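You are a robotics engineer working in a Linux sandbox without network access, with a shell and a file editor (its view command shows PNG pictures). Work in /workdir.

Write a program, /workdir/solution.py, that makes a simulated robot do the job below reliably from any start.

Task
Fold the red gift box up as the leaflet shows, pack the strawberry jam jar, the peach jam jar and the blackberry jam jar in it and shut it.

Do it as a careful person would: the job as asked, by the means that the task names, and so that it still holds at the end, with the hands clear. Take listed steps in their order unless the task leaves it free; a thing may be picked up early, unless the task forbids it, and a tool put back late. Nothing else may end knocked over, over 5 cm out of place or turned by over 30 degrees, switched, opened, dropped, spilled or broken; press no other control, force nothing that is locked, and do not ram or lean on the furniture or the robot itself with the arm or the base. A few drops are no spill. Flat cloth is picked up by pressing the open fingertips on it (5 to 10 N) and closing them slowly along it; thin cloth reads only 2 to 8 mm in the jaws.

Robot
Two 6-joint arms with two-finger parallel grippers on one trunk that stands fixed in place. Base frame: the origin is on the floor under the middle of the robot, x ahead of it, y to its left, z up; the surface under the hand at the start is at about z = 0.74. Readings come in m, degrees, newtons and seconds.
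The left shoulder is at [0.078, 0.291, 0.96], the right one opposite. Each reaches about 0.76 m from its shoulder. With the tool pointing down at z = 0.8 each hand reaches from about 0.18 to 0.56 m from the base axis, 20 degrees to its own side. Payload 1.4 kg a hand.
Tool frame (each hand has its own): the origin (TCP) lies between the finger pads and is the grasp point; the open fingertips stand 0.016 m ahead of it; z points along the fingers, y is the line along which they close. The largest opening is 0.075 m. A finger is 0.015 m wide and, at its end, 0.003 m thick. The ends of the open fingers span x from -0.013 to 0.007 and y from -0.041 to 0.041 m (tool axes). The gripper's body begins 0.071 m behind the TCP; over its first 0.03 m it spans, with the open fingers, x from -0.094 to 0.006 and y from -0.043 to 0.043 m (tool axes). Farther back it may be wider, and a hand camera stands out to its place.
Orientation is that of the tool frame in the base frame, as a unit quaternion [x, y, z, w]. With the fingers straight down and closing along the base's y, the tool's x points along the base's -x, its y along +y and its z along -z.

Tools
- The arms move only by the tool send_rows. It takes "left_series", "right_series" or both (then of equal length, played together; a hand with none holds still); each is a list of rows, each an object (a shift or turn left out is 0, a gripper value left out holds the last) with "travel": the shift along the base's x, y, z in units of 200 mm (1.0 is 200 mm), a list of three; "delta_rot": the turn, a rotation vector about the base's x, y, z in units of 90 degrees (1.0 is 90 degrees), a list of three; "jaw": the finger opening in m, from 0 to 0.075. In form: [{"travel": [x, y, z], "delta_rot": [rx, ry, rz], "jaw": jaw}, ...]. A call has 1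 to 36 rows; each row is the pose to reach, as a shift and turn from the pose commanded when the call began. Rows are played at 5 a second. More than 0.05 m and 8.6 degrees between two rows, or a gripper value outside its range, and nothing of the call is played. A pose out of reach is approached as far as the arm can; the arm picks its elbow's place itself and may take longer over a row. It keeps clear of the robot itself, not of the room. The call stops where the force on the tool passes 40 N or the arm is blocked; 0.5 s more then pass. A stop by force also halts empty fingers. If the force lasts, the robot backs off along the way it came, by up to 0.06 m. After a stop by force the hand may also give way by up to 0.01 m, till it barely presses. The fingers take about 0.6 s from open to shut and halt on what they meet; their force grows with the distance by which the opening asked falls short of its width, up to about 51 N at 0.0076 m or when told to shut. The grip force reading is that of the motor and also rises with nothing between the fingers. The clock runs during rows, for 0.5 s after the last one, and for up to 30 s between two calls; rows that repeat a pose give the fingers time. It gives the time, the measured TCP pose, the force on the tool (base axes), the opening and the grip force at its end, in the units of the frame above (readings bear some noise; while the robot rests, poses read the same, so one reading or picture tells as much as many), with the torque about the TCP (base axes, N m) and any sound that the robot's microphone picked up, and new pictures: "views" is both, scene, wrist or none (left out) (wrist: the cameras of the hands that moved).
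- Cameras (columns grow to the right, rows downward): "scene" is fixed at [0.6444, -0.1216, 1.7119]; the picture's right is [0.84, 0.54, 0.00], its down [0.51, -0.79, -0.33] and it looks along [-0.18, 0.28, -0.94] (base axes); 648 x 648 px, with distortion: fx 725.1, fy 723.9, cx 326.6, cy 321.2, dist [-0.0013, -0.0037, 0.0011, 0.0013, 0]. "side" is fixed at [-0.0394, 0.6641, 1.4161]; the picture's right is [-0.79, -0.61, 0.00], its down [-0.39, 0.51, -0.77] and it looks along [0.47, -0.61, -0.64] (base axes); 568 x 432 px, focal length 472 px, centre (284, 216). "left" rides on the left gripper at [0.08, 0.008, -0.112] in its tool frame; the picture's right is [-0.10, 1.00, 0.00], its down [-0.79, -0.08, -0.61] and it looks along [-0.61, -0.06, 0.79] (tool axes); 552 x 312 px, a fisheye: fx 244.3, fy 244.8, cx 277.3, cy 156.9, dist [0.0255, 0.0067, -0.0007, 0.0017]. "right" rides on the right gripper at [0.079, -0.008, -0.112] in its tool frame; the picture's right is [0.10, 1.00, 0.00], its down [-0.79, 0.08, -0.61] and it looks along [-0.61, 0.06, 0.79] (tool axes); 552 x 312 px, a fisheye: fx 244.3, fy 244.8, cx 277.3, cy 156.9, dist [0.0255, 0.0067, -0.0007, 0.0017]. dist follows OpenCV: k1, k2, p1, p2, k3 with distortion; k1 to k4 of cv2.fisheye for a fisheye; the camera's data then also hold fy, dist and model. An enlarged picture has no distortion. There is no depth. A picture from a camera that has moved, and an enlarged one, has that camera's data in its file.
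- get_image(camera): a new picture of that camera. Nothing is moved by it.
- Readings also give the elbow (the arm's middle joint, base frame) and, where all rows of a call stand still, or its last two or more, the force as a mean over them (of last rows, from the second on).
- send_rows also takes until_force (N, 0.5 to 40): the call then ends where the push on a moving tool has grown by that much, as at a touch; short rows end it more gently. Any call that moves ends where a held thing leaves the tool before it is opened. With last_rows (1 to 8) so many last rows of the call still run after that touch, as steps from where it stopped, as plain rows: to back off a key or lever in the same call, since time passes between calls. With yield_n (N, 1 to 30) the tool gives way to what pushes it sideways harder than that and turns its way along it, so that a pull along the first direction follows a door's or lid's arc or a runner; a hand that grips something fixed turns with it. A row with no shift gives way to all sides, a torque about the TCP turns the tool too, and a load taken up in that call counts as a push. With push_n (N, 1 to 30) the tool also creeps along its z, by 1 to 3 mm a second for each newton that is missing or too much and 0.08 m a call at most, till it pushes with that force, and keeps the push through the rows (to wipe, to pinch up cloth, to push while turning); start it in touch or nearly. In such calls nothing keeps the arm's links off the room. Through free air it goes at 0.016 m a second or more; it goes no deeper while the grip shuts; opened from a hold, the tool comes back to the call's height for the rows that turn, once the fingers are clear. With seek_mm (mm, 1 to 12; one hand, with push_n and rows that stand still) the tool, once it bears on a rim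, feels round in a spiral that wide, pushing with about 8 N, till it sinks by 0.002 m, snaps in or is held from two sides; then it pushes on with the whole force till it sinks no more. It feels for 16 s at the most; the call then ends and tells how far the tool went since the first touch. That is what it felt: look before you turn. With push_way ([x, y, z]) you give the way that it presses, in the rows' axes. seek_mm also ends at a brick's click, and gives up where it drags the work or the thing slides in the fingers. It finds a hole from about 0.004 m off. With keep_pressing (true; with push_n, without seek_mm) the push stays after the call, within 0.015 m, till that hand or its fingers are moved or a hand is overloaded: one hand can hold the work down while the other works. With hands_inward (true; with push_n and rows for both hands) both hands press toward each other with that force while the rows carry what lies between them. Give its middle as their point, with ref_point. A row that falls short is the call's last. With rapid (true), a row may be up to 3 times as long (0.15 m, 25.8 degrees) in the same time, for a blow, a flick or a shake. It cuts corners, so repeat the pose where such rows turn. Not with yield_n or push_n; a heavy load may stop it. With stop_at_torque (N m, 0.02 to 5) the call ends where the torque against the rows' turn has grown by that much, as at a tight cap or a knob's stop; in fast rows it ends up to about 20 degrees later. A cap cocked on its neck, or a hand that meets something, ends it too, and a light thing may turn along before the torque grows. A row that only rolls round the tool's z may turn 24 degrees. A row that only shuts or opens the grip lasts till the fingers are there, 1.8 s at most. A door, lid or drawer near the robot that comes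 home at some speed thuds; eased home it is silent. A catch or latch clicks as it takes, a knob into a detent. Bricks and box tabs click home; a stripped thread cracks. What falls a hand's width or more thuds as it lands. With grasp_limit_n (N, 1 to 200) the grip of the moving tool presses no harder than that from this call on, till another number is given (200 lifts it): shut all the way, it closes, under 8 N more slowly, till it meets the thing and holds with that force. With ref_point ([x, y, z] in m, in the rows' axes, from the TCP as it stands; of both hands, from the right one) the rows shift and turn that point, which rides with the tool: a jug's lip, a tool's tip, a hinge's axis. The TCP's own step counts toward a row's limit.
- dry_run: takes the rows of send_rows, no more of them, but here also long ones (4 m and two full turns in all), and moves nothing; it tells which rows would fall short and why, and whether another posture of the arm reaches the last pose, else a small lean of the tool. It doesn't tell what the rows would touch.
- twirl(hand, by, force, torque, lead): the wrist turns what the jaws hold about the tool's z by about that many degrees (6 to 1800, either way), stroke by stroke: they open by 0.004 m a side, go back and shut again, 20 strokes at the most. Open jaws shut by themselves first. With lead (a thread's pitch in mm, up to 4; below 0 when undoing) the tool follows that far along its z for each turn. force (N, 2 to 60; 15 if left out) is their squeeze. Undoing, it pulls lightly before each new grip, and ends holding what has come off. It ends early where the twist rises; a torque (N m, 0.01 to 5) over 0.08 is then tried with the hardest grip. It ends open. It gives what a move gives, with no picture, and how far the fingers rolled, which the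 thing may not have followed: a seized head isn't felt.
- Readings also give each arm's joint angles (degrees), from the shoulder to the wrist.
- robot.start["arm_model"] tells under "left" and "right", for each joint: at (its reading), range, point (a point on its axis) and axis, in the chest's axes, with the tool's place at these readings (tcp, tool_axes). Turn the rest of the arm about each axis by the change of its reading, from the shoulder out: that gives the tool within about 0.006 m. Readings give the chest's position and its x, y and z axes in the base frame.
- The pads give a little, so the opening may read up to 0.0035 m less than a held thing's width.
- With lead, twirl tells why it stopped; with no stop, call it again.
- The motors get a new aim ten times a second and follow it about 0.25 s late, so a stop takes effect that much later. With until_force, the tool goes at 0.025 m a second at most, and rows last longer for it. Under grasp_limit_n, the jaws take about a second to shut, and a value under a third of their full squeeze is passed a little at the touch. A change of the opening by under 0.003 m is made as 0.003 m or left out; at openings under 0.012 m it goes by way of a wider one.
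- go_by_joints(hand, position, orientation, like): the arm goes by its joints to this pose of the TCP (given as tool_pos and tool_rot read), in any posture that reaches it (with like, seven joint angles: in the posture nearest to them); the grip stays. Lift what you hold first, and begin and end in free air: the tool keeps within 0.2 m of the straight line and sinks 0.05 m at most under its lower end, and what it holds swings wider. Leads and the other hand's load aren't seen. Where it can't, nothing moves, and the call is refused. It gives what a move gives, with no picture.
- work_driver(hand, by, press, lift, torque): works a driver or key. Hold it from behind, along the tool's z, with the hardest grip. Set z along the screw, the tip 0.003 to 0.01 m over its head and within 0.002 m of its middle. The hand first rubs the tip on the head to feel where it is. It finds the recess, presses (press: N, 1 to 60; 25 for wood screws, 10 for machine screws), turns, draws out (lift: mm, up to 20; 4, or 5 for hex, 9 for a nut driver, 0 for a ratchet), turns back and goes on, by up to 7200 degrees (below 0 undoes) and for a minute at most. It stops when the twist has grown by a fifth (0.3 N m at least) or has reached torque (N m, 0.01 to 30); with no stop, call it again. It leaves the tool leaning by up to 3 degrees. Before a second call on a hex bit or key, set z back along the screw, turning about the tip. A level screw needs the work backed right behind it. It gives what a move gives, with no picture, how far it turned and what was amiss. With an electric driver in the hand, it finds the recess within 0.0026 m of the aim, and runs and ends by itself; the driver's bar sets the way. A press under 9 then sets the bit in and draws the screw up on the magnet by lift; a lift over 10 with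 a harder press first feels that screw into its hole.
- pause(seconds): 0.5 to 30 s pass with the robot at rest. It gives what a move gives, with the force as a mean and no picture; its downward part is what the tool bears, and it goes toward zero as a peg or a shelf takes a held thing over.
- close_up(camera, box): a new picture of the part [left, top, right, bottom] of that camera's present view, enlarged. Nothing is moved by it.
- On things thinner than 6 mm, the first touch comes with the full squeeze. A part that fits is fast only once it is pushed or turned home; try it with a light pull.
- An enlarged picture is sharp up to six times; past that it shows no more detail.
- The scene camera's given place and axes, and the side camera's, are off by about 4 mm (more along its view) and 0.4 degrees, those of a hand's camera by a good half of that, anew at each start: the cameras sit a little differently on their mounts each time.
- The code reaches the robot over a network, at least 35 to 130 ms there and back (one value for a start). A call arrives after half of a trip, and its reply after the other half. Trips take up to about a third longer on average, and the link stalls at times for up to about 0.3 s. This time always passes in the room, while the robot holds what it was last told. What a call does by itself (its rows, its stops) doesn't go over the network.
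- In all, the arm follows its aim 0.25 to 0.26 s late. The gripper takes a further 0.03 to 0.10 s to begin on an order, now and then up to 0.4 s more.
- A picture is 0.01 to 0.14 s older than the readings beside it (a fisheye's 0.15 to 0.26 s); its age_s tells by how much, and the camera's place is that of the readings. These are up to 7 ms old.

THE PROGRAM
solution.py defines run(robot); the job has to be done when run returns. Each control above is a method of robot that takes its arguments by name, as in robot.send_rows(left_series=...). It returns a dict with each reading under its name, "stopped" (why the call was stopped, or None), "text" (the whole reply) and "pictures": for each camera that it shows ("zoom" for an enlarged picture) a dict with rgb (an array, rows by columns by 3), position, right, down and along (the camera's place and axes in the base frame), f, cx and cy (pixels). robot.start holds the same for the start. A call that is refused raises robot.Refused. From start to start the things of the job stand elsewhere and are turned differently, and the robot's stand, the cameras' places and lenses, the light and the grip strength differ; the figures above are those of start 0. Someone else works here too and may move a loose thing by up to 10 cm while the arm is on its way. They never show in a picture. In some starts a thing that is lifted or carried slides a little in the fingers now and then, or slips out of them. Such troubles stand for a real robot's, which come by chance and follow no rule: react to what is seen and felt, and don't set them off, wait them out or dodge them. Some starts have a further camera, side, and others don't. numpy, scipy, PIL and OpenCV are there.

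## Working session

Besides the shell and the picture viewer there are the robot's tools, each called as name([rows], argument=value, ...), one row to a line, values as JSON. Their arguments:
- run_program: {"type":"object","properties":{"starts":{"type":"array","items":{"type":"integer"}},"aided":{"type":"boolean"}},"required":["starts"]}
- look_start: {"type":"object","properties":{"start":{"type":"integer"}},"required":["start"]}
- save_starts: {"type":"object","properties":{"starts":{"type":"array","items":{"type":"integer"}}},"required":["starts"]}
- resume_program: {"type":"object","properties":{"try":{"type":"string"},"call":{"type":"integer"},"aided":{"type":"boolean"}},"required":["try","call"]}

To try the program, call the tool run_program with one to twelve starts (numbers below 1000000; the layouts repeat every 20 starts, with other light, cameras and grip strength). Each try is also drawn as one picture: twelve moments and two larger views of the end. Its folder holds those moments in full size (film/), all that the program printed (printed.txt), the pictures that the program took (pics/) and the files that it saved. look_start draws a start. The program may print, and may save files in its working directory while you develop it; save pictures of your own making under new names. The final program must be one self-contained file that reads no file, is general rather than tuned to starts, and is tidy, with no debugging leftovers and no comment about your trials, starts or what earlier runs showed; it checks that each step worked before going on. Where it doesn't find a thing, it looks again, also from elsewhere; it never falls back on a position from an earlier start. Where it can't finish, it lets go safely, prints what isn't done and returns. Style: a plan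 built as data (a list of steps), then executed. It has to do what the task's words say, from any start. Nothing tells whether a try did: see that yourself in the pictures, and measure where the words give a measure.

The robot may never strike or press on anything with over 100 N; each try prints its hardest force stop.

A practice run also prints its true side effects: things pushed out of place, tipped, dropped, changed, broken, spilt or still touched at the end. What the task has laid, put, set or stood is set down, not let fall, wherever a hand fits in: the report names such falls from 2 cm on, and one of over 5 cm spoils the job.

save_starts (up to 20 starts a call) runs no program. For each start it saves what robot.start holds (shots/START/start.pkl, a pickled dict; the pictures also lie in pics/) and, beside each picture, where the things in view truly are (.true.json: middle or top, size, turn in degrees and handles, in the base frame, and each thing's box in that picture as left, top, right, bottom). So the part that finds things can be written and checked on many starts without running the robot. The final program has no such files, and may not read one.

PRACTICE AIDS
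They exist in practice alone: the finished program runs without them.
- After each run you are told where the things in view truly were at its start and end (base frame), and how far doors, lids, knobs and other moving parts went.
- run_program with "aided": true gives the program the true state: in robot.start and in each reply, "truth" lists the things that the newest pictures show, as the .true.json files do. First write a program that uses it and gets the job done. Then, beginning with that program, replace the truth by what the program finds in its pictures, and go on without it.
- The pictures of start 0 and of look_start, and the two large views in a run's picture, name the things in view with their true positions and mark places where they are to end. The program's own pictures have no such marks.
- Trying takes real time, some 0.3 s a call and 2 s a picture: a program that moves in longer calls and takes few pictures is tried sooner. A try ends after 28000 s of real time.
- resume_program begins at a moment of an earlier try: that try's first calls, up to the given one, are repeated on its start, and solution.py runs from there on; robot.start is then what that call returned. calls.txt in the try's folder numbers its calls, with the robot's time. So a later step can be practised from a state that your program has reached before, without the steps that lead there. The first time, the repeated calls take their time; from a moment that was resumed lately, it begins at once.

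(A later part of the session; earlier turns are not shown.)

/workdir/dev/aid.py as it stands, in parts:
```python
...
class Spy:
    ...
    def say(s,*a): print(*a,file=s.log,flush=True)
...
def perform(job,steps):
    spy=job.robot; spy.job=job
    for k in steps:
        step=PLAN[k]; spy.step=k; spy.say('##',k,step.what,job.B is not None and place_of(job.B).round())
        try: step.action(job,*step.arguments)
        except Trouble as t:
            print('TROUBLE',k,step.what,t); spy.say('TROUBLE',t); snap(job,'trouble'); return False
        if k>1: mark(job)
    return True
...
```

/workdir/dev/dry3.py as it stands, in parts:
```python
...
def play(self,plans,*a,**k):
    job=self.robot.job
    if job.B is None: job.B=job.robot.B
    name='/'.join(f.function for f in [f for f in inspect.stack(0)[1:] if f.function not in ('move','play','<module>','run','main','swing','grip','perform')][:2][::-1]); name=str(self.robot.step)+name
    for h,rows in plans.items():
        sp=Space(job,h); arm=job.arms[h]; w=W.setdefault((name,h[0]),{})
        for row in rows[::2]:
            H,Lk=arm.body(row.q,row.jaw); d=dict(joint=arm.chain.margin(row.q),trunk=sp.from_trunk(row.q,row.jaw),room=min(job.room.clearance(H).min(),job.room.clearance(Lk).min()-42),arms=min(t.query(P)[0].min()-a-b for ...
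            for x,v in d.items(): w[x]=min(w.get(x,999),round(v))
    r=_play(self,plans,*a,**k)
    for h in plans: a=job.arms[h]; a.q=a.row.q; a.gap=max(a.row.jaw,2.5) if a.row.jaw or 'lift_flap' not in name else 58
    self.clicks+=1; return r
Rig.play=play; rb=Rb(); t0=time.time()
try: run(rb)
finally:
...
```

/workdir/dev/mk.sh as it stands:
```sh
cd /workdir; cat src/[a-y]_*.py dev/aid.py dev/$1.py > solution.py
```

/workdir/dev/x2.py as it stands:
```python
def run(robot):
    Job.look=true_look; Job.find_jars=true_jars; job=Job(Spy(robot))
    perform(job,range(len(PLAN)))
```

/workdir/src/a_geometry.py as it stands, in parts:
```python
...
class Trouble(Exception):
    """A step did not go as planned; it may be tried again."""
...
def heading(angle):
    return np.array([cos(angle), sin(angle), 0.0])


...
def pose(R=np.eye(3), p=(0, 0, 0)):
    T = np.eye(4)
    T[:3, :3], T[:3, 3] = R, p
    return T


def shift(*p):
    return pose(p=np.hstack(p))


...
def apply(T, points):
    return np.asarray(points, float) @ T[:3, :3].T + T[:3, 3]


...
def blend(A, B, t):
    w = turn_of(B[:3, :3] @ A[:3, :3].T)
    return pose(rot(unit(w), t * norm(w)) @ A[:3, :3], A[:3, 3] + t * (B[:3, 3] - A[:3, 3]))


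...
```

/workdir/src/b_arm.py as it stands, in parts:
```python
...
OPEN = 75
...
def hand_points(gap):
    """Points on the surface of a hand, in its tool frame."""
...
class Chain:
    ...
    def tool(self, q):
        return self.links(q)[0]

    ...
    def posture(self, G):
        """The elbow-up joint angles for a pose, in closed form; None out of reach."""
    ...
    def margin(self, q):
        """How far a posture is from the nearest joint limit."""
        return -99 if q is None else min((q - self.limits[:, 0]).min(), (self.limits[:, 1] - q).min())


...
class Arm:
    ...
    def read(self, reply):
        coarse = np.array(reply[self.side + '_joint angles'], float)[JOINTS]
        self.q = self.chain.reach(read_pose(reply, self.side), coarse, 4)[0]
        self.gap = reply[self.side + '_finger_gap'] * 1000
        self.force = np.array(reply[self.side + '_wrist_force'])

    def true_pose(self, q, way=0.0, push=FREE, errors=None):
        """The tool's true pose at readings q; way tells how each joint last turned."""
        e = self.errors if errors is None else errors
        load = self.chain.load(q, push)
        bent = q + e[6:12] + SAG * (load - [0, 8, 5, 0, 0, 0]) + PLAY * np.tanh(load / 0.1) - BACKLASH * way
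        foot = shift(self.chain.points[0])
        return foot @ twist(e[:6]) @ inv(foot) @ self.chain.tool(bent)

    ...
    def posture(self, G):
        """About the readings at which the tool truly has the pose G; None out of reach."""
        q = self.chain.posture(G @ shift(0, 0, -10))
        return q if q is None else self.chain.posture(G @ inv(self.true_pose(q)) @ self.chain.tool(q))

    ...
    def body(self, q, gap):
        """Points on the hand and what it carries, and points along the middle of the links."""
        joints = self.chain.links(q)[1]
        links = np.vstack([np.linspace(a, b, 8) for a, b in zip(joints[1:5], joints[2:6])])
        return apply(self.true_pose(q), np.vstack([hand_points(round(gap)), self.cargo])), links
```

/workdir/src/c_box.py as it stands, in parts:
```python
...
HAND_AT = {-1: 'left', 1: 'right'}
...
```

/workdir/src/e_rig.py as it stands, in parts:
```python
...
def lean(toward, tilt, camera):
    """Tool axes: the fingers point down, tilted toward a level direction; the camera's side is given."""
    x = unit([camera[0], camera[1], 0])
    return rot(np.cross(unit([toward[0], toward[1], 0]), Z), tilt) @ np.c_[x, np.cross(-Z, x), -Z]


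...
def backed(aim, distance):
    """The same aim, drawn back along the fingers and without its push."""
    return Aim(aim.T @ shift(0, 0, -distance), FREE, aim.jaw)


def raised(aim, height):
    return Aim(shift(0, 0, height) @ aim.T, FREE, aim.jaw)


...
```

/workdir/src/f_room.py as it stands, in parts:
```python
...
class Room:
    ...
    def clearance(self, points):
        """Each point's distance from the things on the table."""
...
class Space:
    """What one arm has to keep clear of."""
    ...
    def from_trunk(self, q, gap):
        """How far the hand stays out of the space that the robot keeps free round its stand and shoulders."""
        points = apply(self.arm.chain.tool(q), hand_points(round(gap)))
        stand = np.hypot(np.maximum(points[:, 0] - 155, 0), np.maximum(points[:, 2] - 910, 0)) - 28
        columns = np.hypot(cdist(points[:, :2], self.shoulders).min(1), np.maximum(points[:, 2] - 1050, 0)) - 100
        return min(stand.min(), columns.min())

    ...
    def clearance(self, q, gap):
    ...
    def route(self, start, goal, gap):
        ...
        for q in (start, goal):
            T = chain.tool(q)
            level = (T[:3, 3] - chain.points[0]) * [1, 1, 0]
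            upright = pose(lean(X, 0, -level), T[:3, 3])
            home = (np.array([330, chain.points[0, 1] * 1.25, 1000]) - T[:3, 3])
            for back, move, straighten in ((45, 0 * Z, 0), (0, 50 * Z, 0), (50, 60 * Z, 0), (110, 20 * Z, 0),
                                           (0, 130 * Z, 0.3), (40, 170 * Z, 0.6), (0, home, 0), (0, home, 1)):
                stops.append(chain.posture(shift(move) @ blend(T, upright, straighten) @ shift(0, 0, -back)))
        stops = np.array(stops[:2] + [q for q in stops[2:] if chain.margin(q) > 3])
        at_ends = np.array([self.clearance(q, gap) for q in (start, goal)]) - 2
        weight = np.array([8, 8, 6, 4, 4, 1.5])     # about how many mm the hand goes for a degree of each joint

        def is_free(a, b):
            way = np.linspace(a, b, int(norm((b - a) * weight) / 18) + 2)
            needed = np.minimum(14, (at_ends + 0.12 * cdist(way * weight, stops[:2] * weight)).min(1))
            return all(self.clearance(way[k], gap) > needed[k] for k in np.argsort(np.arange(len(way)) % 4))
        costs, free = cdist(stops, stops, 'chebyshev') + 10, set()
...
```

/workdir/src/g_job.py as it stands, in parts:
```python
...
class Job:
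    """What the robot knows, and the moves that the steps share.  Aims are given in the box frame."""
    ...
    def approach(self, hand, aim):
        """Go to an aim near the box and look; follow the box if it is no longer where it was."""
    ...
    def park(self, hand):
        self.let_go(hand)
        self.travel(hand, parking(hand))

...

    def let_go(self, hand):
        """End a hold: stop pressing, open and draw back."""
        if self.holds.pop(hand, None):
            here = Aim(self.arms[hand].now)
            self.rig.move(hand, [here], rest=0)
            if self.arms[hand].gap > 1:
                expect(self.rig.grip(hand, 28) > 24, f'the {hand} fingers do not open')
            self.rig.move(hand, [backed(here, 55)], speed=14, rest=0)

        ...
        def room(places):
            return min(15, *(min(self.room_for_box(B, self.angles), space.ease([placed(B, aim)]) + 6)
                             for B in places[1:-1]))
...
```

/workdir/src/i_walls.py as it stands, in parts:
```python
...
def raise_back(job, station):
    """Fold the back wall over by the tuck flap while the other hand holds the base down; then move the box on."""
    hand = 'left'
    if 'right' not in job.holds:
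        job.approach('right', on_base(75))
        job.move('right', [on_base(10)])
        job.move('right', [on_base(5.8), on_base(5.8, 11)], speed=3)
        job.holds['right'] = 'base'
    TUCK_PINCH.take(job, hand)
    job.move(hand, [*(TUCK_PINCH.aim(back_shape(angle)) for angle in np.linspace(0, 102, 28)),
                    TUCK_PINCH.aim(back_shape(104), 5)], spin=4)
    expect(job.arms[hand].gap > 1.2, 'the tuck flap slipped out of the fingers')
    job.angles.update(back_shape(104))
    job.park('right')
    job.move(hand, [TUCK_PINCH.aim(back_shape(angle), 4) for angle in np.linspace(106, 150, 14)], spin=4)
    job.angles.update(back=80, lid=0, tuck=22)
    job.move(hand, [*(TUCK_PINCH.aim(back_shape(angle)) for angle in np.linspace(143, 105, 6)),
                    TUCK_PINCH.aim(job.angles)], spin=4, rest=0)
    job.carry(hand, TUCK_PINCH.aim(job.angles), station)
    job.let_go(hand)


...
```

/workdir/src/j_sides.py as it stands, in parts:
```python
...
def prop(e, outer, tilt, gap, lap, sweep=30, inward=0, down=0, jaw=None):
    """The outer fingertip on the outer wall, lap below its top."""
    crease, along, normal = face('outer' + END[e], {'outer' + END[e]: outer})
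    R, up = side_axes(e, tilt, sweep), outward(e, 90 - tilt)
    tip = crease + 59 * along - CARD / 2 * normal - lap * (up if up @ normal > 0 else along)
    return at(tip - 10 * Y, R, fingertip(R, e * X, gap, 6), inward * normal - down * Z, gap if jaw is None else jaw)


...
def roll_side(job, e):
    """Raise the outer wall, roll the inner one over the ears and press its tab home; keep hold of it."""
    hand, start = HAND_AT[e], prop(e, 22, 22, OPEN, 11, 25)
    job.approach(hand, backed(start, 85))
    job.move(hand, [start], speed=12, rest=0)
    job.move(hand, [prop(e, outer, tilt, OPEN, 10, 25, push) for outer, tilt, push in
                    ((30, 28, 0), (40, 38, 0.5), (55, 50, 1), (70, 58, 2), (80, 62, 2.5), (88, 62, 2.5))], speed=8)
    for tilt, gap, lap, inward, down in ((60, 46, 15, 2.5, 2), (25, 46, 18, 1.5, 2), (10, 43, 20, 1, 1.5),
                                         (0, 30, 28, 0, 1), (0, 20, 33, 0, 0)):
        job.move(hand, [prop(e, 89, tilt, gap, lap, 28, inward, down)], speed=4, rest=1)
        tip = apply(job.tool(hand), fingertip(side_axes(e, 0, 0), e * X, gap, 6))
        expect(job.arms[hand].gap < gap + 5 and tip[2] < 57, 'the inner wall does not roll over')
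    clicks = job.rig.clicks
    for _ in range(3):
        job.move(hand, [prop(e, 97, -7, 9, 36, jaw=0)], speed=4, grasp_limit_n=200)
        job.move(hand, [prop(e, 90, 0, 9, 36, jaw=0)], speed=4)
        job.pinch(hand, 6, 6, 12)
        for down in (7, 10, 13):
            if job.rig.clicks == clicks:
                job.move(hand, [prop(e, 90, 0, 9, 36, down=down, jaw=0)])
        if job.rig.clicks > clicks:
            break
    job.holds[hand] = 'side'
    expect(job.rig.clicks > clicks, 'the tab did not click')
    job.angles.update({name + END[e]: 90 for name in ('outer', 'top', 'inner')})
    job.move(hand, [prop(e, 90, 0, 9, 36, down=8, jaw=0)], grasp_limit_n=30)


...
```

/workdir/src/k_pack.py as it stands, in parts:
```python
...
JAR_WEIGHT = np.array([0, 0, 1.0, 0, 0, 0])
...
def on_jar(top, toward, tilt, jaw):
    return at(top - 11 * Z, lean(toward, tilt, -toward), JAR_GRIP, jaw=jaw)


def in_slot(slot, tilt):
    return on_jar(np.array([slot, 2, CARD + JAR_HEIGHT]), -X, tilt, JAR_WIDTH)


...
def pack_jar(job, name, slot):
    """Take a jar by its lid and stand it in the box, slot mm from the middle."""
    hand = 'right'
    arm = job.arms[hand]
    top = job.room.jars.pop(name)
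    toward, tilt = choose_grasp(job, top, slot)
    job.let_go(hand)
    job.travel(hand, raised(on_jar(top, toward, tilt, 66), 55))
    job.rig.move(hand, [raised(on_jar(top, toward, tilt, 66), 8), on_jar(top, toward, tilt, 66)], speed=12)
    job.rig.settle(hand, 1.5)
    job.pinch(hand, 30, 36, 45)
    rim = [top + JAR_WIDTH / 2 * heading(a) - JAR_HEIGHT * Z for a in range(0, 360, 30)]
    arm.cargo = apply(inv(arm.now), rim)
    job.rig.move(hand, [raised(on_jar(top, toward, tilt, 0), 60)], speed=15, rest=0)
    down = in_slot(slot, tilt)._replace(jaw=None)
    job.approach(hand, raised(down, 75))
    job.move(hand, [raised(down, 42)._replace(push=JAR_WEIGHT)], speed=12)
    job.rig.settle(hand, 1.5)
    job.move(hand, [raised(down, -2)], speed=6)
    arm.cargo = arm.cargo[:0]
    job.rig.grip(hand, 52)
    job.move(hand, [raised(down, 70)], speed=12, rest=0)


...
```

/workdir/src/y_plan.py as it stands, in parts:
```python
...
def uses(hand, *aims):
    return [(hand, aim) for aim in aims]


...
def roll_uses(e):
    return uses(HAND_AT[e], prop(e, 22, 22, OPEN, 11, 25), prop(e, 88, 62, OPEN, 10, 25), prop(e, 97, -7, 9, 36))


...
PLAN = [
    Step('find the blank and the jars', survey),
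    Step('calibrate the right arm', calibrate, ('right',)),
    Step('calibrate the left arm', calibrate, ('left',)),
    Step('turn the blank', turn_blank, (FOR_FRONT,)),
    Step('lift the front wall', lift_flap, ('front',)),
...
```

```bash
cd /workdir; cat src/d_vision.py
```

```text
# ---------------------------------------------------------------- pictures

class View:
    """A picture, its camera's pose, and which pixels show red card or bare table."""

    def __init__(self, picture, T=None):
        self.picture = picture
        self.T = camera_pose(picture) if T is None else T
        self.rgb = cv2.GaussianBlur(picture['rgb'].astype('f4'), (0, 0), 0.8)
        r, g, b = np.moveaxis(self.rgb, 2, 0)
        warm, yellow = (r - g) / (r + g + 10), (g - b) / (g + b + 10)
        self.red = (warm > 0.27) & (yellow < 0.2) & (r > 22)
        wood = (warm < 0.2) & (yellow > 0.07) & (g > 45)
        hue = [np.median(c[wood]) if wood.any() else 0 for c in (warm, yellow)]
        self.wood = wood & (warm < hue[0] + 0.09) & (yellow > 0.62 * hue[1])

    def project(self, points, T=None):
        p, T = self.picture, self.T if T is None else T
        d = (np.reshape(points, (-1, 3)) - T[:3, 3]) @ T[:3, :3]
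        k = p.get('dist')
        if p.get('model') == 'fisheye':
            r = np.hypot(d[:, 0], d[:, 1]) + 1e-9
            t = np.arctan2(r, d[:, 2])
            xy = d[:, :2] * (t * np.polyval([*k[3::-1], 1], np.minimum(t * t, 2.5)) / r)[:, None]
        else:
            xy = d[:, :2] / np.maximum(d[:, 2:], 1)
            if k is not None:
                x, y = xy.T
                r2 = np.minimum(x * x + y * y, 2)
                g = 1 + r2 * (k[0] + r2 * k[1])
                xy = np.c_[x * g + 2 * k[2] * x * y + k[3] * (r2 + 2 * x * x),
                           y * g + k[2] * (r2 + 2 * y * y) + 2 * k[3] * x * y]
        return xy * [p['f'], p.get('fy', p['f'])] + [p['cx'], p['cy']]

    def from_above(self, image, xs, ys, z):
        """The image as a map of the level plane at z; index it by [x, y]."""
        gx, gy = np.meshgrid(xs, ys, indexing='ij')
        pixels = self.project(np.stack([gx, gy, np.full(gx.shape, z)], -1))
        return sample(image, pixels.reshape(*gx.shape, 2))

    def draw(self, placed, names=PANELS, mask=None):
        """The outline of panels, as this camera would see it."""
        mask = np.zeros(self.red.shape, 'u1') if mask is None else mask.copy()
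        for name in names:
            rim = RIMS[name]
            faces = self.project(apply(placed[name], np.vstack([rim - Z, rim + Z])))
            for polygon in np.clip(faces * 8, -2e4, 2e4).round().astype('i4').reshape(2, -1, 2):
                cv2.fillPoly(mask, [polygon], 1, shift=3)
        return mask

    def rim_points(self, placed):
        """Points of the box's silhouette: their panels, places and outward normals in the picture."""
        mask, found = self.draw(placed), []
        for index, (name, rim) in enumerate(RIMS.items()):
            T = placed[name]
            points = apply(T, (rim[1:] + rim[:-1]) / 2)
            u = self.project(points)
            along = unit(self.project(points + unit(np.diff(rim, axis=0)) @ T[:3, :3].T) - u)
            thick = self.project(points + T[:3, 2]) - u
            for normal in (along[:, ::-1] * [1, -1], along[:, ::-1] * [-1, 1]):
                edge = points + T[:3, 2] * CARD / 2 * np.sign((thick * normal).sum(1))[:, None]
                found.append(np.c_[np.full(len(edge), index), edge, normal])
        found = np.vstack(found)
        beyond = self.project(found[:, 1:4])[:, None] + found[:, None, 4:] * np.array([1.6, 3, 5])[:, None]
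        found = found[sample(1 - mask, beyond).min(1) > 0.5]
        return found[:, 0].astype(int), found[:, 1:4], found[:, 4:]

    def find_rim(self, points, normals, reach, T=None):
        """Look along the normals for where red card meets the table."""
        steps = np.arange(-reach - 3, reach + 3.01, 0.5)
        u = self.project(points, T)
        pixels = u[:, None] + normals[:, None] * steps[:, None]
        green = sample(self.rgb[..., 1], pixels)
        fits = (sample(self.red, pixels)[:, :-12] > 0.6) & (sample(self.wood, pixels)[:, 12:] > 0.6)
        rise = (green[:, 7:-5] - green[:, 5:-7]) / (green[:, 12:] + 5)
        offset, good = strongest(rise, fits, steps[6:-6])
        return u + normals * offset[:, None], good


def sample(image, pixels):
    pixels = np.asarray(pixels, 'f4')
    return cv2.remap(image.astype('f4'), pixels[..., 0], pixels[..., 1], cv2.INTER_LINEAR)


def strongest(rise, fits, steps):
    """For each row of rise, the place of its best peak between the steps, and whether it has one."""
    score = np.where(fits, rise * (1 - 0.3 * abs(steps) / steps[-1]), 0)
    rows, best = np.arange(len(rise)), np.clip(score.argmax(1), 1, len(steps) - 2)
    before, peak, after = (rise[rows, best + k] for k in (-1, 0, 1))
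    nudge = 0.25 * (before - after) / np.minimum(before - 2 * peak + after, -1e-6)
    return steps[best] + nudge, (score[rows, best] > 0.06) & (abs(nudge) < 0.8)


def locate_camera(view, B, reaches, spread):
    """The camera's true pose, from the outline of the flat blank at B; also how many edge points agree."""
    placed, x = frames(FLAT, B), np.zeros(6)
    _, points, normals = view.rim_points(placed)
    for reach in reaches:
        if len(points) < 30:
            return view.T, 0
        seen, good = view.find_rim(points, normals, reach, view.T @ twist(x))
        if good.sum() < 30:
            return view.T, 0

        def misses(x):
            return ((view.project(points[good], view.T @ twist(x)) - seen[good]) * normals[good]).sum(1)
        x, miss, _ = solve_robustly(misses, x, reach / 5, spread)
    return view.T @ twist(x), int((abs(miss) < 0.6).sum())


def search_box(view, angles, around=None):
    """The rough place (x, y, yaw) of the box with these folds, anywhere on the table or around a place."""
    cell, size = 5, 321
    centre = np.array([400.0, 150.0]) if around is None else around[:2]
    xs, ys = (c + cell * (np.arange(size) - size // 2) for c in centre)
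    evidence = view.from_above(view.red.astype('f4') - view.wood, xs, ys, TABLE)
    reach = 70 if around is None else 28
    best = (-np.inf, None)
    for yaw in np.arange(-180, 180, 4.0) if around is None else around[2] + np.arange(-48, 49, 4.0):
        mask = view.draw(frames(angles, on_table(*centre, yaw)))
        shape = view.from_above(mask, xs[90:-90], ys[90:-90], TABLE)
        score = cv2.matchTemplate(evidence, shape, cv2.TM_CCORR)[90 - reach:91 + reach, 90 - reach:91 + reach]
        cells = np.unravel_index(score.argmax(), score.shape)
        if score.max() > best[0]:
            best = (score.max(), np.r_[centre + cell * (np.array(cells) - reach), yaw])
    return best[1]


def fit_box(views, place, angles, doubts, reaches=(8, 5, 3, 2)):
    """Fit the box's place, and the folds named in doubts (with their spreads), to its silhouette.

    Gives the place, the angles, how uncertain each unknown stays and the share of the rim that agrees.
    """
    names = list(doubts)
    mean = np.r_[place, [angles[name] for name in names]]
    spread = np.r_[20, 20, 10, list(doubts.values())]
    hangs_on = np.array([[name in lineage(panel) for name in names] for panel in PANELS]).reshape(len(PANELS), -1)
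    x = mean.copy()
    for reach in reaches:
        B = on_table(*x[:3])
        placed = frames({**angles, **dict(zip(names, x[3:]))}, B)
        misses, slopes, scales, in_sight = [np.zeros(0)], [np.zeros((0, len(x)))], [np.zeros(0)], 0
        for view in views:
            panels, points, normals = view.rim_points(placed)
            if not len(points):
                continue
            near = 2.5 if view.picture.get('model') == 'fisheye' else 1
            seen, good = view.find_rim(points, normals, reach * near)
            u = view.project(points)
            in_sight += (sample(view.red | view.wood, u[:, None] + normals[:, None] * [[-3], [3]]).min(1) > 0.5).sum()
            motions = [np.tile(X, (len(points), 1)), np.tile(Y, (len(points), 1)),
                       np.cross(Z, points - B[:3, 3]) * np.radians(1)]
            for k, name in enumerate(names):
                T, panel = placed[name], PANELS[name]
                swing = np.cross(T[:3, :3] @ panel.axis, points - apply(T, panel.crease))
                motions.append(swing * np.radians(1) * hangs_on[panels, k, None])
            slope = np.array([((view.project(points + m / 10) - u) * normals).sum(1) * 10 for m in motions]).T
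            misses.append(((u - seen) * normals).sum(1)[good])
            slopes.append(slope[good])
            scales.append(np.full(good.sum(), reach * near / 3))
        miss, slope, scale = np.concatenate(misses), np.vstack(slopes), np.concatenate(scales)
        x0 = x
        x, miss, doubt = solve_robustly(lambda x: miss + slope @ (x - x0), x, scale, spread, mean)
    agreeing = (abs(miss) < 1.5 * scale).sum()
    return x[:3], {**angles, **dict(zip(names, x[3:]))}, doubt, agreeing / max(in_sight, 25)
```

```bash
cd /workdir; cat dev/dist.py; sh dev/mk.sh x2; S=10 python3 dev/dry3.py 2>&1 | tail -5; grep -n '' /tmp/log.txt | tail -12
```

```text
def distance_to_panel(points, name, T):
    local, corners = apply(inv(T), points), PANELS[name].outline[:, :2]
    side = np.roll(corners, -1, 0) - corners
    v = local[:, None, :2] - corners
    t = np.clip((v * side).sum(2) / (side * side).sum(1), 0, 1)
    to_rim = norm(v - t[..., None] * side, axis=2).min(1)
    crossed = (v[..., 1] > 0) != (v[..., 1] > side[:, 1])
    crossed &= v[..., 0] < side[:, 0] * v[..., 1] / np.where(side[:, 1] == 0, 1e-9, side[:, 1])
    return np.hypot(np.where(crossed.sum(1) % 2, 0, to_rim), local[:, 2] - CARD / 2) - CARD / 2


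TROUBLE 7 fold the back wall up no free way for the right arm

3[349.135.-94.] 4[372.218.-5.] 6[385.160.-19.] pushes 0
sim 189 s, cpu 7 s
1:## 0 find the blank and the jars False
2:## 1 cal [349. 135. -94.]
3:## 2 cal [349. 135. -94.]
4:## 3 turn the blank [349. 135. -94.]
5:## 4 lift the front wall [372. 218.  -5.]
6:## 5 fold the front wall up [372. 218.  -5.]
7:## 6 lift the tuck flap [385. 160. -19.]
8:## 7 fold the back wall up [385. 160. -19.]
9:TROUBLE no free way for the right arm
```

```bash
cd /workdir; python3 - <<'E'
import re
s=open('dev/aid.py').read()
s=s.replace("print('TROUBLE',k,step.what,t); spy.say('TROUBLE',t);","import traceback; where='/'.join(f'{f.name}' for f in traceback.extract_tb(t.__traceback__)[1:]); print('TROUBLE',k,step.what,t,where); spy.say('TROUBLE',t,where);")
open('dev/aid.py','w').write(s)
E
sh dev/mk.sh x2; S=10 python3 dev/dry3.py 2>&1 | tail -5
```

```text
TROUBLE 7 fold the back wall up no free way for the right arm raise_back/park/travel/route

3[349.135.-94.] 4[372.218.-5.] 6[385.160.-19.] pushes 0
sim 189 s, cpu 7 s
```

```bash
cd /workdir; cat > /tmp/dbg.py <<'E'
import sys
src=open('/workdir/dev/dry3.py').read()
src=src.replace("try: run(rb)","""
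_route=Space.route
def route(self,start,goal,gap):
    try: return _route(self,start,goal,gap)
    except Trouble:
        for q in (start,goal):
            hand,links=self.arm.body(q,gap)
            print('q',q.round(),'trunk',self.from_trunk(q,gap),'room',self.room.clearance(hand).min(),self.room.clearance(links).min()-42,[ (t.query(hand)[0].min().round(),t.query(links)[0].min().round()) for t in self.trees], self.arm.chain.tool(q)[:3,3].round())
        for t in np.linspace(0,1,11): print(round(self.clearance(start+t*(goal-start),gap)),end=' ')
        raise
Space.route=route
try: run(rb)""")
exec(src)
E
S=10 python3 /tmp/dbg.py
```

```text
q [36. 53. 80. 14. 69. 61.] trunk 143.4375370849238 room 88.93798828125 108.9844970703125 [(np.float64(37.0), np.float64(94.0)), (np.float64(129.0), np.float64(178.0)), (np.float64(2.0), np.float64(117.0))] [450. 101. 806.]
q [-54.  14.  88.  78.  91.  -1.] trunk 52.973085039744205 room 175.56989834398115 210.96312923734308 [(np.float64(524.0), np.float64(450.0)), (np.float64(552.0), np.float64(483.0)), (np.float64(645.0), np.float64(527.0))] [ 231. -540.  981.]
1 55 53 87 50 0 0 7 52 110 61 TROUBLE 7 fold the back wall up no free way for the right arm raise_back/park/travel/route/route

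3[349.135.-94.] 4[372.218.-5.] 6[385.160.-19.] pushes 0
sim 189 s, cpu 7 s
```

```bash
cd /workdir; cat > /tmp/dbg.py <<'E'
import sys
src=open('/workdir/dev/dry3.py').read()
src=src.replace("try: run(rb)","""
_route=Space.route
def route(self,start,goal,gap):
    try: return _route(self,start,goal,gap)
    except Trouble:
        chain=self.arm.chain; stops=[start,goal]
        for q in (start, goal):
            T = chain.tool(q)
            level = (T[:3, 3] - chain.points[0]) * [1, 1, 0]
            upright = pose(lean(X, 0, -level), T[:3, 3])
            home = (np.array([330, chain.points[0, 1] * 1.25, 1000]) - T[:3, 3])
            for back, move, straighten in ((45, 0 * Z, 0), (0, 50 * Z, 0), (50, 60 * Z, 0), (110, 20 * Z, 0),
                                           (0, 130 * Z, 0.3), (40, 170 * Z, 0.6), (0, home, 0), (0, home, 1)):
                s=chain.posture(shift(move) @ blend(T, upright, straighten) @ shift(0, 0, -back))
                print(back,move.round(),straighten,None if s is None else (s.round(),round(chain.margin(s)),[round(self.clearance(q+t*(s-q),gap)) for t in np.linspace(0,1,6)]))
        raise
Space.route=route
try: run(rb)""")
exec(src)
E
S=10 python3 /tmp/dbg.py
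```

```text
45 [0. 0. 0.] 0 (array([34., 44., 87., 16., 68., 59.]), 59, [1, 0, 0, 3, 5, 7])
0 [ 0.  0. 50.] 0 (array([36., 48., 77., 22., 69., 61.]), 57, [1, 2, 3, -4, -12, -12])
50 [ 0.  0. 60.] 0 (array([34., 39., 81., 28., 67., 59.]), 59, [1, 4, -10, -10, -11, -12])
110 [ 0.  0. 20.] 0 (array([31., 32., 90., 26., 66., 56.]), 62, [1, 3, 0, -1, 5, 17])
0 [  0.   0. 130.] 0.3 None
40 [  0.   0. 170.] 0.6 None
0 [-120. -476.  194.] 0 (array([-34.,  18.,  89.,  86.,  53., -19.]), 2, [1, 69, 95, 40, 21, 95])
0 [-120. -476.  194.] 1 (array([ -8.,   7.,  93.,  80.,  90., -54.]), 8, [1, 73, 104, 119, 105, 125])
45 [0. 0. 0.] 0 (array([-54.,  16.,  76.,  88.,  91.,  -1.]), 0, [61, 68, 75, 82, 89, 97])
0 [ 0.  0. 50.] 0 (array([-54.,  16.,  75.,  89.,  91.,  -1.]), -1, [61, 69, 76, 84, 93, 101])
50 [ 0.  0. 60.] 0 (array([-54.,  22.,  51., 107.,  91.,  -1.]), -19, [61, 80, 100, 120, 138, 156])
110 [ 0.  0. 20.] 0 (array([-54.,  27.,  38., 115.,  91.,  -1.]), -27, [61, 86, 111, 135, 156, 174])
0 [  0.   0. 130.] 0.3 (array([-54.,  27.,  38., 115.,  90.,  -1.]), -27, [61, 86, 111, 134, 156, 175])
40 [  0.   0. 170.] 0.6 None
0 [ 99. 165.  19.] 0 (array([-20.,  10.,  89.,  81.,  91.,  33.]), 7, [61, 85, 103, 105, 109, 103])
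0 [ 99. 165.  19.] 1 (array([-21.,  10.,  90.,  81.,  90.,  34.]), 7, [61, 85, 103, 104, 109, 107])
TROUBLE 7 fold the back wall up no free way for the right arm raise_back/park/travel/route/route

3[349.135.-94.] 4[372.218.-5.] 6[385.160.-19.] pushes 0
sim 189 s, cpu 7 s
```

```bash
cd /workdir; python3 - <<'E'
s=open('src/f_room.py').read()
old=s[s.index("        def is_free(a, b):"):]
new='''        def is_free(a, b, slack):
            way = np.linspace(a, b, int(norm((b - a) * weight) / 18) + 2)
            needed = np.minimum(14, (at_ends + 0.12 * cdist(way * weight, stops[:2] * weight)).min(1)) - slack
            return all(self.clearance(way[k], gap) > needed[k] for k in np.argsort(np.arange(len(way)) % 4))
        for slack in (0, 4, 9):
            costs, free = cdist(stops, stops, 'chebyshev') + 10, set()
            while (before := dijkstra(costs, indices=0, return_predecessors=True)[1])[1] >= 0:
                path = [1]
                while path[0]:
                    path.insert(0, before[path[0]])
                for leg in zip(path, path[1:]):
                    if leg not in free and not is_free(*stops[list(leg)], slack):
                        costs[leg] = np.inf
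                        break
                    free.add(leg)
                else:
                    return stops[path[1:]]
        raise Trouble(f'no free way for the {self.arm.side} arm')


'''
open('src/f_room.py','w').write(s.replace(old,new))
s=open('src/g_job.py').read()
s=s.replace("def let_go(self, hand):","def let_go(self, hand, distance=55):").replace("[backed(here, 55)]","[backed(here, distance)]")
open('src/g_job.py','w').write(s)
s=open('src/i_walls.py').read()
s=s.replace("    job.park('right')\n","    job.let_go('right', 110)\n    job.park('right')\n")
open('src/i_walls.py','w').write(s)
E
sh dev/mk.sh x2; S=10 python3 dev/dry3.py 2>&1 | tail -5
```

```text
TROUBLE 25 pack the blackberry jam jar no free way for the right arm pack_jar/approach/travel/route
19approach/travel l {'trunk': -13}; 19roll_side l {'trunk': -9, 'arms': -4}; 21park/let_go l {'trunk': 0}; 23pack_jar r {'room': 1}; 24pack_jar r {'room': 1}; 25pack_jar r {'room': 1}; 25pack_jar/pinch r {'room': 1}; 
3[349.135.-94.] 4[372.218.-5.] 6[385.160.-19.] 8[375.225.-90.] 15[370.220.-86.] 23[385.85.-90.] pushes 0
sim 545 s, cpu 15 s
```

```bash
cd /workdir; cat > /tmp/dbg.py <<'E'
import sys
src=open('/workdir/dev/dry3.py').read()
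src=src.replace("try: run(rb)","""
_route=Space.route
def route(self,start,goal,gap):
    try: return _route(self,start,goal,gap)
    except Trouble:
        chain=self.arm.chain; stops=[start,goal]
        for q in (start,goal):
            hand,links=self.arm.body(q,gap)
            print('q',q.round(),'trunk',self.from_trunk(q,gap),'room',self.room.clearance(hand).min(),self.room.clearance(links).min()-42,[ (int(t.query(hand)[0].min()),int(t.query(links)[0].min())) for t in self.trees], self.arm.chain.tool(q)[:3,3].round())
        print([round(self.clearance(start+t*(goal-start),gap)) for t in np.linspace(0,1,16)])
        for q in (start, goal):
            T = chain.tool(q)
            level = (T[:3, 3] - chain.points[0]) * [1, 1, 0]
            upright = pose(lean(X, 0, -level), T[:3, 3])
            home = (np.array([330, chain.points[0, 1] * 1.25, 1000]) - T[:3, 3])
            for back, move, straighten in ((45, 0 * Z, 0), (0, 50 * Z, 0), (50, 60 * Z, 0), (110, 20 * Z, 0),
                                           (0, 130 * Z, 0.3), (40, 170 * Z, 0.6), (0, home, 0), (0, home, 1)):
                s=chain.posture(shift(move) @ blend(T, upright, straighten) @ shift(0, 0, -back))
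                print(back,move.round(),straighten,None if s is None else (s.round(),round(chain.margin(s)),[round(self.clearance(q+t*(s-q),gap)) for t in np.linspace(0,1,6)]))
        raise
Space.route=route
try: run(rb)""")
exec(src)
E
S=10 python3 /tmp/dbg.py
```

```text
q [ 10.  23. 112.  29.  79. -33.] trunk 132.98006620221733 room 49.87652271155412 142.74396217287233 [(654, 714), (574, 611), (120, 215)] [ 425. -224.  833.]
q [ 51.  61.  41.  61.  77. -37.] trunk 140.896949713531 room 165.0 175.68427183701078 [(338, 390), (285, 370), (2, 78)] [388. 127. 851.]
[50, 53, 56, 59, 61, 70, 21, 7, 0, 0, -1, 0, 0, 0, -1, 1]
45 [0. 0. 0.] 0 (array([  9.,  16., 110.,  37.,  78., -34.]), 51, [50, 58, 67, 75, 84, 92])
0 [ 0.  0. 50.] 0 (array([ 10.,  18., 106.,  40.,  79., -33.]), 48, [50, 60, 70, 80, 90, 100])
50 [ 0.  0. 60.] 0 (array([  9.,  12., 100.,  52.,  78., -34.]), 36, [50, 71, 92, 114, 118, 125])
110 [ 0.  0. 20.] 0 (array([  7.,   8., 101.,  55.,  78., -36.]), 33, [50, 74, 99, 115, 116, 126])
0 [  0.   0. 130.] 0.3 (array([ 11.,  20.,  84.,  63.,  83., -23.]), 25, [50, 73, 98, 124, 128, 139])
40 [  0.   0. 170.] 0.6 (array([ 11.,  28.,  53.,  91.,  87., -13.]), -3, [50, 87, 125, 132, 157, 177])
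0 [ -95. -151.  167.] 0 (array([-18.,  -2., 101.,  72.,  72., -62.]), 16, [50, 85, 74, 79, 108, 123])
0 [ -95. -151.  167.] 1 (array([-12.,  11.,  88.,  81.,  90., -24.]), 7, [50, 78, 76, 63, 79, 106])
45 [0. 0. 0.] 0 (array([ 50.,  57.,  40.,  67.,  77., -38.]), 21, [1, 0, 2, 3, 10, 18])
0 [ 0.  0. 50.] 0 None
50 [ 0.  0. 60.] 0 None
110 [ 0.  0. 20.] 0 None
0 [  0.   0. 130.] 0.3 None
40 [  0.   0. 170.] 0.6 None
0 [ -58. -502.  149.] 0 (array([ -19.,    5.,   94.,   88.,   70., -110.]), 0, [1, 1, 120, 95, 108, 120])
0 [ -58. -502.  149.] 1 (array([ -8.,   6.,  94.,  80.,  90., -60.]), 8, [1, -1, 114, 149, 116, 130])
TROUBLE 25 pack the blackberry jam jar no free way for the right arm pack_jar/approach/travel/route/route
19approach/travel l {'trunk': -13}; 19roll_side l {'trunk': -9, 'arms': -4}; 21park/let_go l {'trunk': 0}; 23pack_jar r {'room': 1}; 24pack_jar r {'room': 1}; 25pack_jar r {'room': 1}; 25pack_jar/pinch r {'room': 1}; 
3[349.135.-94.] 4[372.218.-5.] 6[385.160.-19.] 8[375.225.-90.] 15[370.220.-86.] 23[385.85.-90.] pushes 0
sim 545 s, cpu 15 s
```

```bash
cd /workdir; python3 - <<'E'
s=open('/tmp/dbg.py').read()
s=s.replace("        print([round","        d,k=self.trees[2].query(hand); i=d.argmin(); J=rb.job; print('near',apply(inv(J.B),hand[i]).round(),apply(inv(self.arm.true_pose(goal)),hand[i]).round(),J.angles,(inv(J.B)@self.arm.true_pose(goal)).round(2))\n        print([round").replace("try: run(rb)\"\"\")","_i=Job.__init__\ndef init(s,r): _i(s,r); rb.job=s\nJob.__init__=init\ntry: run(rb)\"\"\")")
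open('/tmp/dbg.py','w').write(s)
E
S=10 python3 /tmp/dbg.py | grep -A4 near
```

```text
near [-32.  66. 177.] [-16. -64. -68.] {'base': 0.0, 'front': 90, 'back': 80, 'lid': 0, 'tuck': 22, 'front earL': 91, 'back earL': 91, 'wingL': 0.0, 'outerL': 90, 'topL': 90, 'innerL': 90, 'front earR': 91, 'back earR': 91, 'wingR': 0.0, 'outerR': 90, 'topR': 90, 'innerR': 90} [[  0.94  -0.    -0.34 -39.62]
 [  0.    -1.     0.     2.  ]
 [ -0.34  -0.    -0.94 107.46]
 [  0.     0.     0.     1.  ]]
[50, 53, 56, 59, 61, 70, 21, 7, 0, 0, -1, 0, 0, 0, -1, 1]
```

```bash
cd /workdir; python3 - <<'E'
s=open('dev/dry3.py').read()
s=s.replace("a.gap=max(a.row.jaw,2.5) if","a.gap=max(a.row.jaw,40 if 'pack' in PLAN[self.robot.step].what and h=='right' else 2.5) if").replace("H,Lk=arm.body(row.q,row.jaw);","H,Lk=arm.body(row.q,max(row.jaw,40*('pack' in name)));")
open('dev/dry3.py','w').write(s)
s=open('src/j_sides.py').read()
s=s.replace("job.approach(hand, backed(start, 85))\n    job.move(hand, [start], speed=12, rest=0)","job.approach(hand, raised(backed(start, 45), 35))\n    job.move(hand, [backed(start, 40), start], speed=12, rest=0)")
open('src/j_sides.py','w').write(s)
s=open('src/y_plan.py').read()
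s=s.replace("    return uses(HAND_AT[e], prop(e, 22, 22, OPEN, 11, 25), prop(e, 88, 62, OPEN, 10, 25), prop(e, 97, -7, 9, 36))","    start = prop(e, 22, 22, OPEN, 11, 25)\n    return uses(HAND_AT[e], raised(backed(start, 45), 35), start, prop(e, 88, 62, OPEN, 10, 25), prop(e, 97, -7, 9, 36))")
open('src/y_plan.py','w').write(s)
E
sh dev/mk.sh x2; for s in 10 0 6 7 16 17; do S=$s python3 dev/dry3.py 2>&1 | tail -5; done
```

```text
TROUBLE 25 pack the blackberry jam jar no free way for the right arm pack_jar/approach/travel/route
19roll_side l {'arms': -4}; 21park/let_go l {'trunk': 0}; 23pack_jar r {'room': 1}; 24pack_jar r {'room': 1}; 25pack_jar r {'room': 1}; 25pack_jar/pinch r {'room': 1}; 
3[349.135.-94.] 4[372.218.-5.] 6[385.160.-19.] 8[375.225.-90.] 15[370.220.-86.] 23[385.85.-90.] pushes 0
sim 545 s, cpu 17 s
TROUBLE 25 pack the blackberry jam jar no free way for the right arm pack_jar/approach/travel/route
19roll_side l {'arms': -4}; 24pack_jar r {'room': 1}; 24pack_jar/pinch r {'room': 1}; 25pack_jar r {'room': 1}; 25pack_jar/pinch r {'room': 1}; 
3[411.134.-24.] 4[366.211.-6.] 6[405.160.-24.] 8[375.225.-90.] 15[390.220.-81.] 23[385.85.-90.] pushes 0
sim 496 s, cpu 12 s
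TROUBLE 25 pack the blackberry jam jar no free way for the right arm pack_jar/approach/travel/route
19roll_side l {'arms': -4}; 23pack_jar r {'room': 1}; 23pack_jar/pinch r {'room': 1}; 24pack_jar r {'room': 1}; 24pack_jar/pinch r {'room': 1}; 25pack_jar r {'room': 1}; 25pack_jar/pinch r {'room': 1}; 
3[411.182.-36.] 4[381.222.-4.] 6[405.160.-24.] 8[375.225.-90.] 15[390.220.-81.] 23[385.100.-85.] pushes 0
sim 503 s, cpu 13 s
TROUBLE 25 pack the blackberry jam jar no free way for the right arm pack_jar/approach/travel/route
19roll_side l {'arms': -4}; 23pack_jar r {'room': 1}; 24pack_jar r {'room': 1}; 25pack_jar r {'room': 1}; 25pack_jar/pinch r {'room': 1}; 
3[313.168.-142.] 4[369.218.-3.] 6[405.160.-24.] 8[375.225.-90.] 15[390.220.-81.] 23[385.85.-90.] pushes 0
sim 533 s, cpu 14 s
TROUBLE 25 pack the blackberry jam jar no free way for the right arm pack_jar/approach/travel/route
19roll_side l {'arms': -4}; 23pack_jar r {'room': 1}; 23pack_jar/pinch r {'room': 1}; 24pack_jar r {'room': 1}; 24pack_jar/pinch r {'room': 1}; 25pack_jar r {'room': 1}; 25pack_jar/pinch r {'room': 1}; 
3[472.194.-76.] 4[391.226.-5.] 6[405.160.-24.] 8[385.225.-90.] 15[390.220.-81.] 23[385.85.-90.] pushes 0
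sim 547 s, cpu 14 s
TROUBLE 25 pack the blackberry jam jar no free way for the right arm pack_jar/approach/travel/route
7raise_back l {'trunk': -3}; 18approach/travel l {'room': 0}; 19roll_side l {'arms': -4}; 23pack_jar/travel r {'trunk': -7}; 23pack_jar r {'trunk': -22, 'room': 1}; 23pack_jar/pinch r {'trunk': -22}; 23approach/travel r {'trunk': 0}; 24pack_jar r {'room': 1}; 
3[286.102.-108.] 4[348.221.-6.] 6[365.160.-14.] 8[375.225.-90.] 15[390.220.-81.] 23[385.85.-90.] pushes 0
sim 539 s, cpu 17 s
```

```bash
cd /workdir; S=10 python3 /tmp/dbg.py | head -30
```

```text
q [ 10.  23. 112.  29.  79. -33.] trunk 132.98006620221733 room 49.87652271155412 142.74396217287233 [(668, 714), (589, 611), (110, 215)] [ 425. -224.  833.]
q [ 51.  61.  41.  61.  77. -37.] trunk 157.68352163956712 room 178.93798828125 175.68427183701078 [(338, 390), (295, 370), (14, 78)] [388. 127. 851.]
near [-36.  47. 198.] [-28. -45. -86.] {'base': 0.0, 'front': 90, 'back': 80, 'lid': 0, 'tuck': 22, 'front earL': 91, 'back earL': 91, 'wingL': 0.0, 'outerL': 90, 'topL': 90, 'innerL': 90, 'front earR': 91, 'back earR': 91, 'wingR': 0.0, 'outerR': 90, 'topR': 90, 'innerR': 90} [[  0.94  -0.    -0.34 -39.62]
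 [  0.    -1.     0.     2.  ]
 [ -0.34  -0.    -0.94 107.46]
 [  0.     0.     0.     1.  ]]
[50, 53, 56, 59, 61, 28, 8, -1, 1, 1, 3, 1, 0, 0, -1, 13]
45 [0. 0. 0.] 0 (array([  9.,  16., 110.,  37.,  78., -34.]), 51, [50, 58, 67, 75, 84, 92])
0 [ 0.  0. 50.] 0 (array([ 10.,  18., 106.,  40.,  79., -33.]), 48, [50, 60, 70, 80, 90, 100])
50 [ 0.  0. 60.] 0 (array([  9.,  12., 100.,  52.,  78., -34.]), 36, [50, 71, 92, 114, 131, 136])
110 [ 0.  0. 20.] 0 (array([  7.,   8., 101.,  55.,  78., -36.]), 33, [50, 74, 99, 124, 130, 136])
0 [  0.   0. 130.] 0.3 (array([ 11.,  20.,  84.,  63.,  83., -23.]), 25, [50, 73, 98, 124, 137, 147])
40 [  0.   0. 170.] 0.6 (array([ 11.,  28.,  53.,  91.,  87., -13.]), -3, [50, 87, 128, 141, 157, 174])
0 [ -95. -151.  167.] 0 (array([-18.,  -2., 101.,  72.,  72., -62.]), 16, [50, 85, 91, 88, 104, 134])
0 [ -95. -151.  167.] 1 (array([-12.,  11.,  88.,  81.,  90., -24.]), 7, [50, 78, 93, 73, 70, 100])
45 [0. 0. 0.] 0 (array([ 50.,  57.,  40.,  67.,  77., -38.]), 21, [13, 12, 11, 11, 11, 12])
0 [ 0.  0. 50.] 0 None
50 [ 0.  0. 60.] 0 None
110 [ 0.  0. 20.] 0 None
0 [  0.   0. 130.] 0.3 None
40 [  0.   0. 170.] 0.6 None
0 [ -58. -502.  149.] 0 (array([ -19.,    5.,   94.,   88.,   70., -110.]), 0, [13, 1, 132, 95, 100, 134])
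0 [ -58. -502.  149.] 1 (array([ -8.,   6.,  94.,  80.,  90., -60.]), 8, [13, 1, 120, 149, 111, 127])
TROUBLE 25 pack the blackberry jam jar no free way for the right arm pack_jar/approach/travel/route/route
19roll_side l {'arms': -4}; 21park/let_go l {'trunk': 0}; 23pack_jar r {'room': 1}; 24pack_jar r {'room': 1}; 25pack_jar r {'room': 1}; 25pack_jar/pinch r {'room': 1}; 
3[349.135.-94.] 4[372.218.-5.] 6[385.160.-19.] 8[375.225.-90.] 15[370.220.-86.] 23[385.85.-90.] pushes 0
sim 545 s, cpu 16 s
```

```bash
cd /workdir; python3 - <<'E'
s=open('src/k_pack.py').read()
s=s.replace("""    job.approach(hand, raised(down, 75))
    job.move(hand, [raised(down, 42)._replace(push=JAR_WEIGHT)], speed=12)
""","""    job.approach(hand, raised(in_slot(75, tilt)._replace(jaw=None), 75))
    job.move(hand, [raised(down, 72), raised(down, 42)._replace(push=JAR_WEIGHT)], speed=14)
""")
s=s.replace("    job.move(hand, [raised(down, 70)], speed=12, rest=0)","    job.move(hand, [raised(down, 70), raised(in_slot(100, tilt)._replace(jaw=None), 70)], speed=16, rest=0)")
open('src/k_pack.py','w').write(s)
s=open('src/f_room.py').read()
s=s.replace("""        stops = np.array(stops[:2] + [q""","""        for t, up in product((0.3, 0.7), (0, 70)):
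            stops.append(chain.posture(shift(0, 0, up) @ blend(chain.tool(start), chain.tool(goal), t)))
        stops = np.array(stops[:2] + [q""")
open('src/f_room.py','w').write(s)
E
sh dev/mk.sh x2
cat > /tmp/dbg2.py <<'E'
src=open('/workdir/dev/dry3.py').read()
src=src.replace("try: run(rb)","""
_cg=choose_grasp
def choose_grasp(job,top,slot):
    r=_cg(job,top,slot); print(top.round(),slot,np.degrees(np.arctan2(r[0][1],r[0][0])).round(),r[1],{k:v.round() for k,v in job.room.jars.items()})
    if slot==48:
      sp=Space(job,'right')
      for tilt in (10,20,35):
        for az in range(-60,181,30):
            a=on_jar(top,heading(az),tilt,66); q=sp.arm.posture(a.T)
            print(tilt,az,None if q is None else (round(sp.arm.chain.margin(q)),round(sp.from_trunk(q,66)),round(job.room.clearance(apply(a.T,hand_points(66))).min())),end=' | ')
        print()
    return r
try: run(rb)""")
exec(src)
E
S=17 python3 /tmp/dbg2.py
```

```text
[ 226. -198.  778.] 48 90.0 20 {'peach': array([ 300., -206.,  778.]), 'blackberry': array([ 375., -215.,  778.])}
10 -60 (23, -28, 4) | 10 -30 (23, -28, 4) | 10 0 (22, -28, 4) | 10 30 (22, -31, 4) | 10 60 (22, -28, 4) | 10 90 (23, -17, 4) | 10 120 (23, -28, 4) | 10 150 (1, -28, 4) | 10 180 (-30, -28, 4) | 
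20 -60 (19, -28, 2) | 20 -30 (19, -28, 2) | 20 0 (14, -28, 2) | 20 30 (12, -48, 2) | 20 60 (14, -28, 2) | 20 90 (18, -17, 2) | 20 120 (22, -28, 2) | 20 150 (-8, -28, 2) | 20 180 (-35, -21, 2) | 
35 -60 (3, -28, 0) | 35 -30 (16, -28, 0) | 35 0 (3, -28, 0) | 35 30 (-3, -65, 0) | 35 60 (2, -28, 0) | 35 90 (14, -17, 0) | 35 120 (6, -28, 0) | 35 150 (-21, -22, 0) | 35 180 (-43, 3, 0) | 
[ 300. -206.  778.] 0 45.0 20 {'blackberry': array([ 375., -215.,  778.])}
[ 375. -215.  778.] -48 45.0 20 {}
7raise_back l {'trunk': -3}; 18approach/travel l {'room': 0}; 19roll_side l {'arms': -4}; 23pack_jar/travel r {'trunk': -7}; 23pack_jar r {'trunk': -22, 'room': 1}; 23pack_jar/pinch r {'trunk': -22}; 23approach/travel r {'trunk': 0}; 24pack_jar r {'room': 1}; 
3[286.102.-108.] 4[348.221.-6.] 6[365.160.-14.] 8[375.225.-90.] 15[390.220.-81.] 23[385.85.-90.] pushes 0
sim 586 s, cpu 18 s
```

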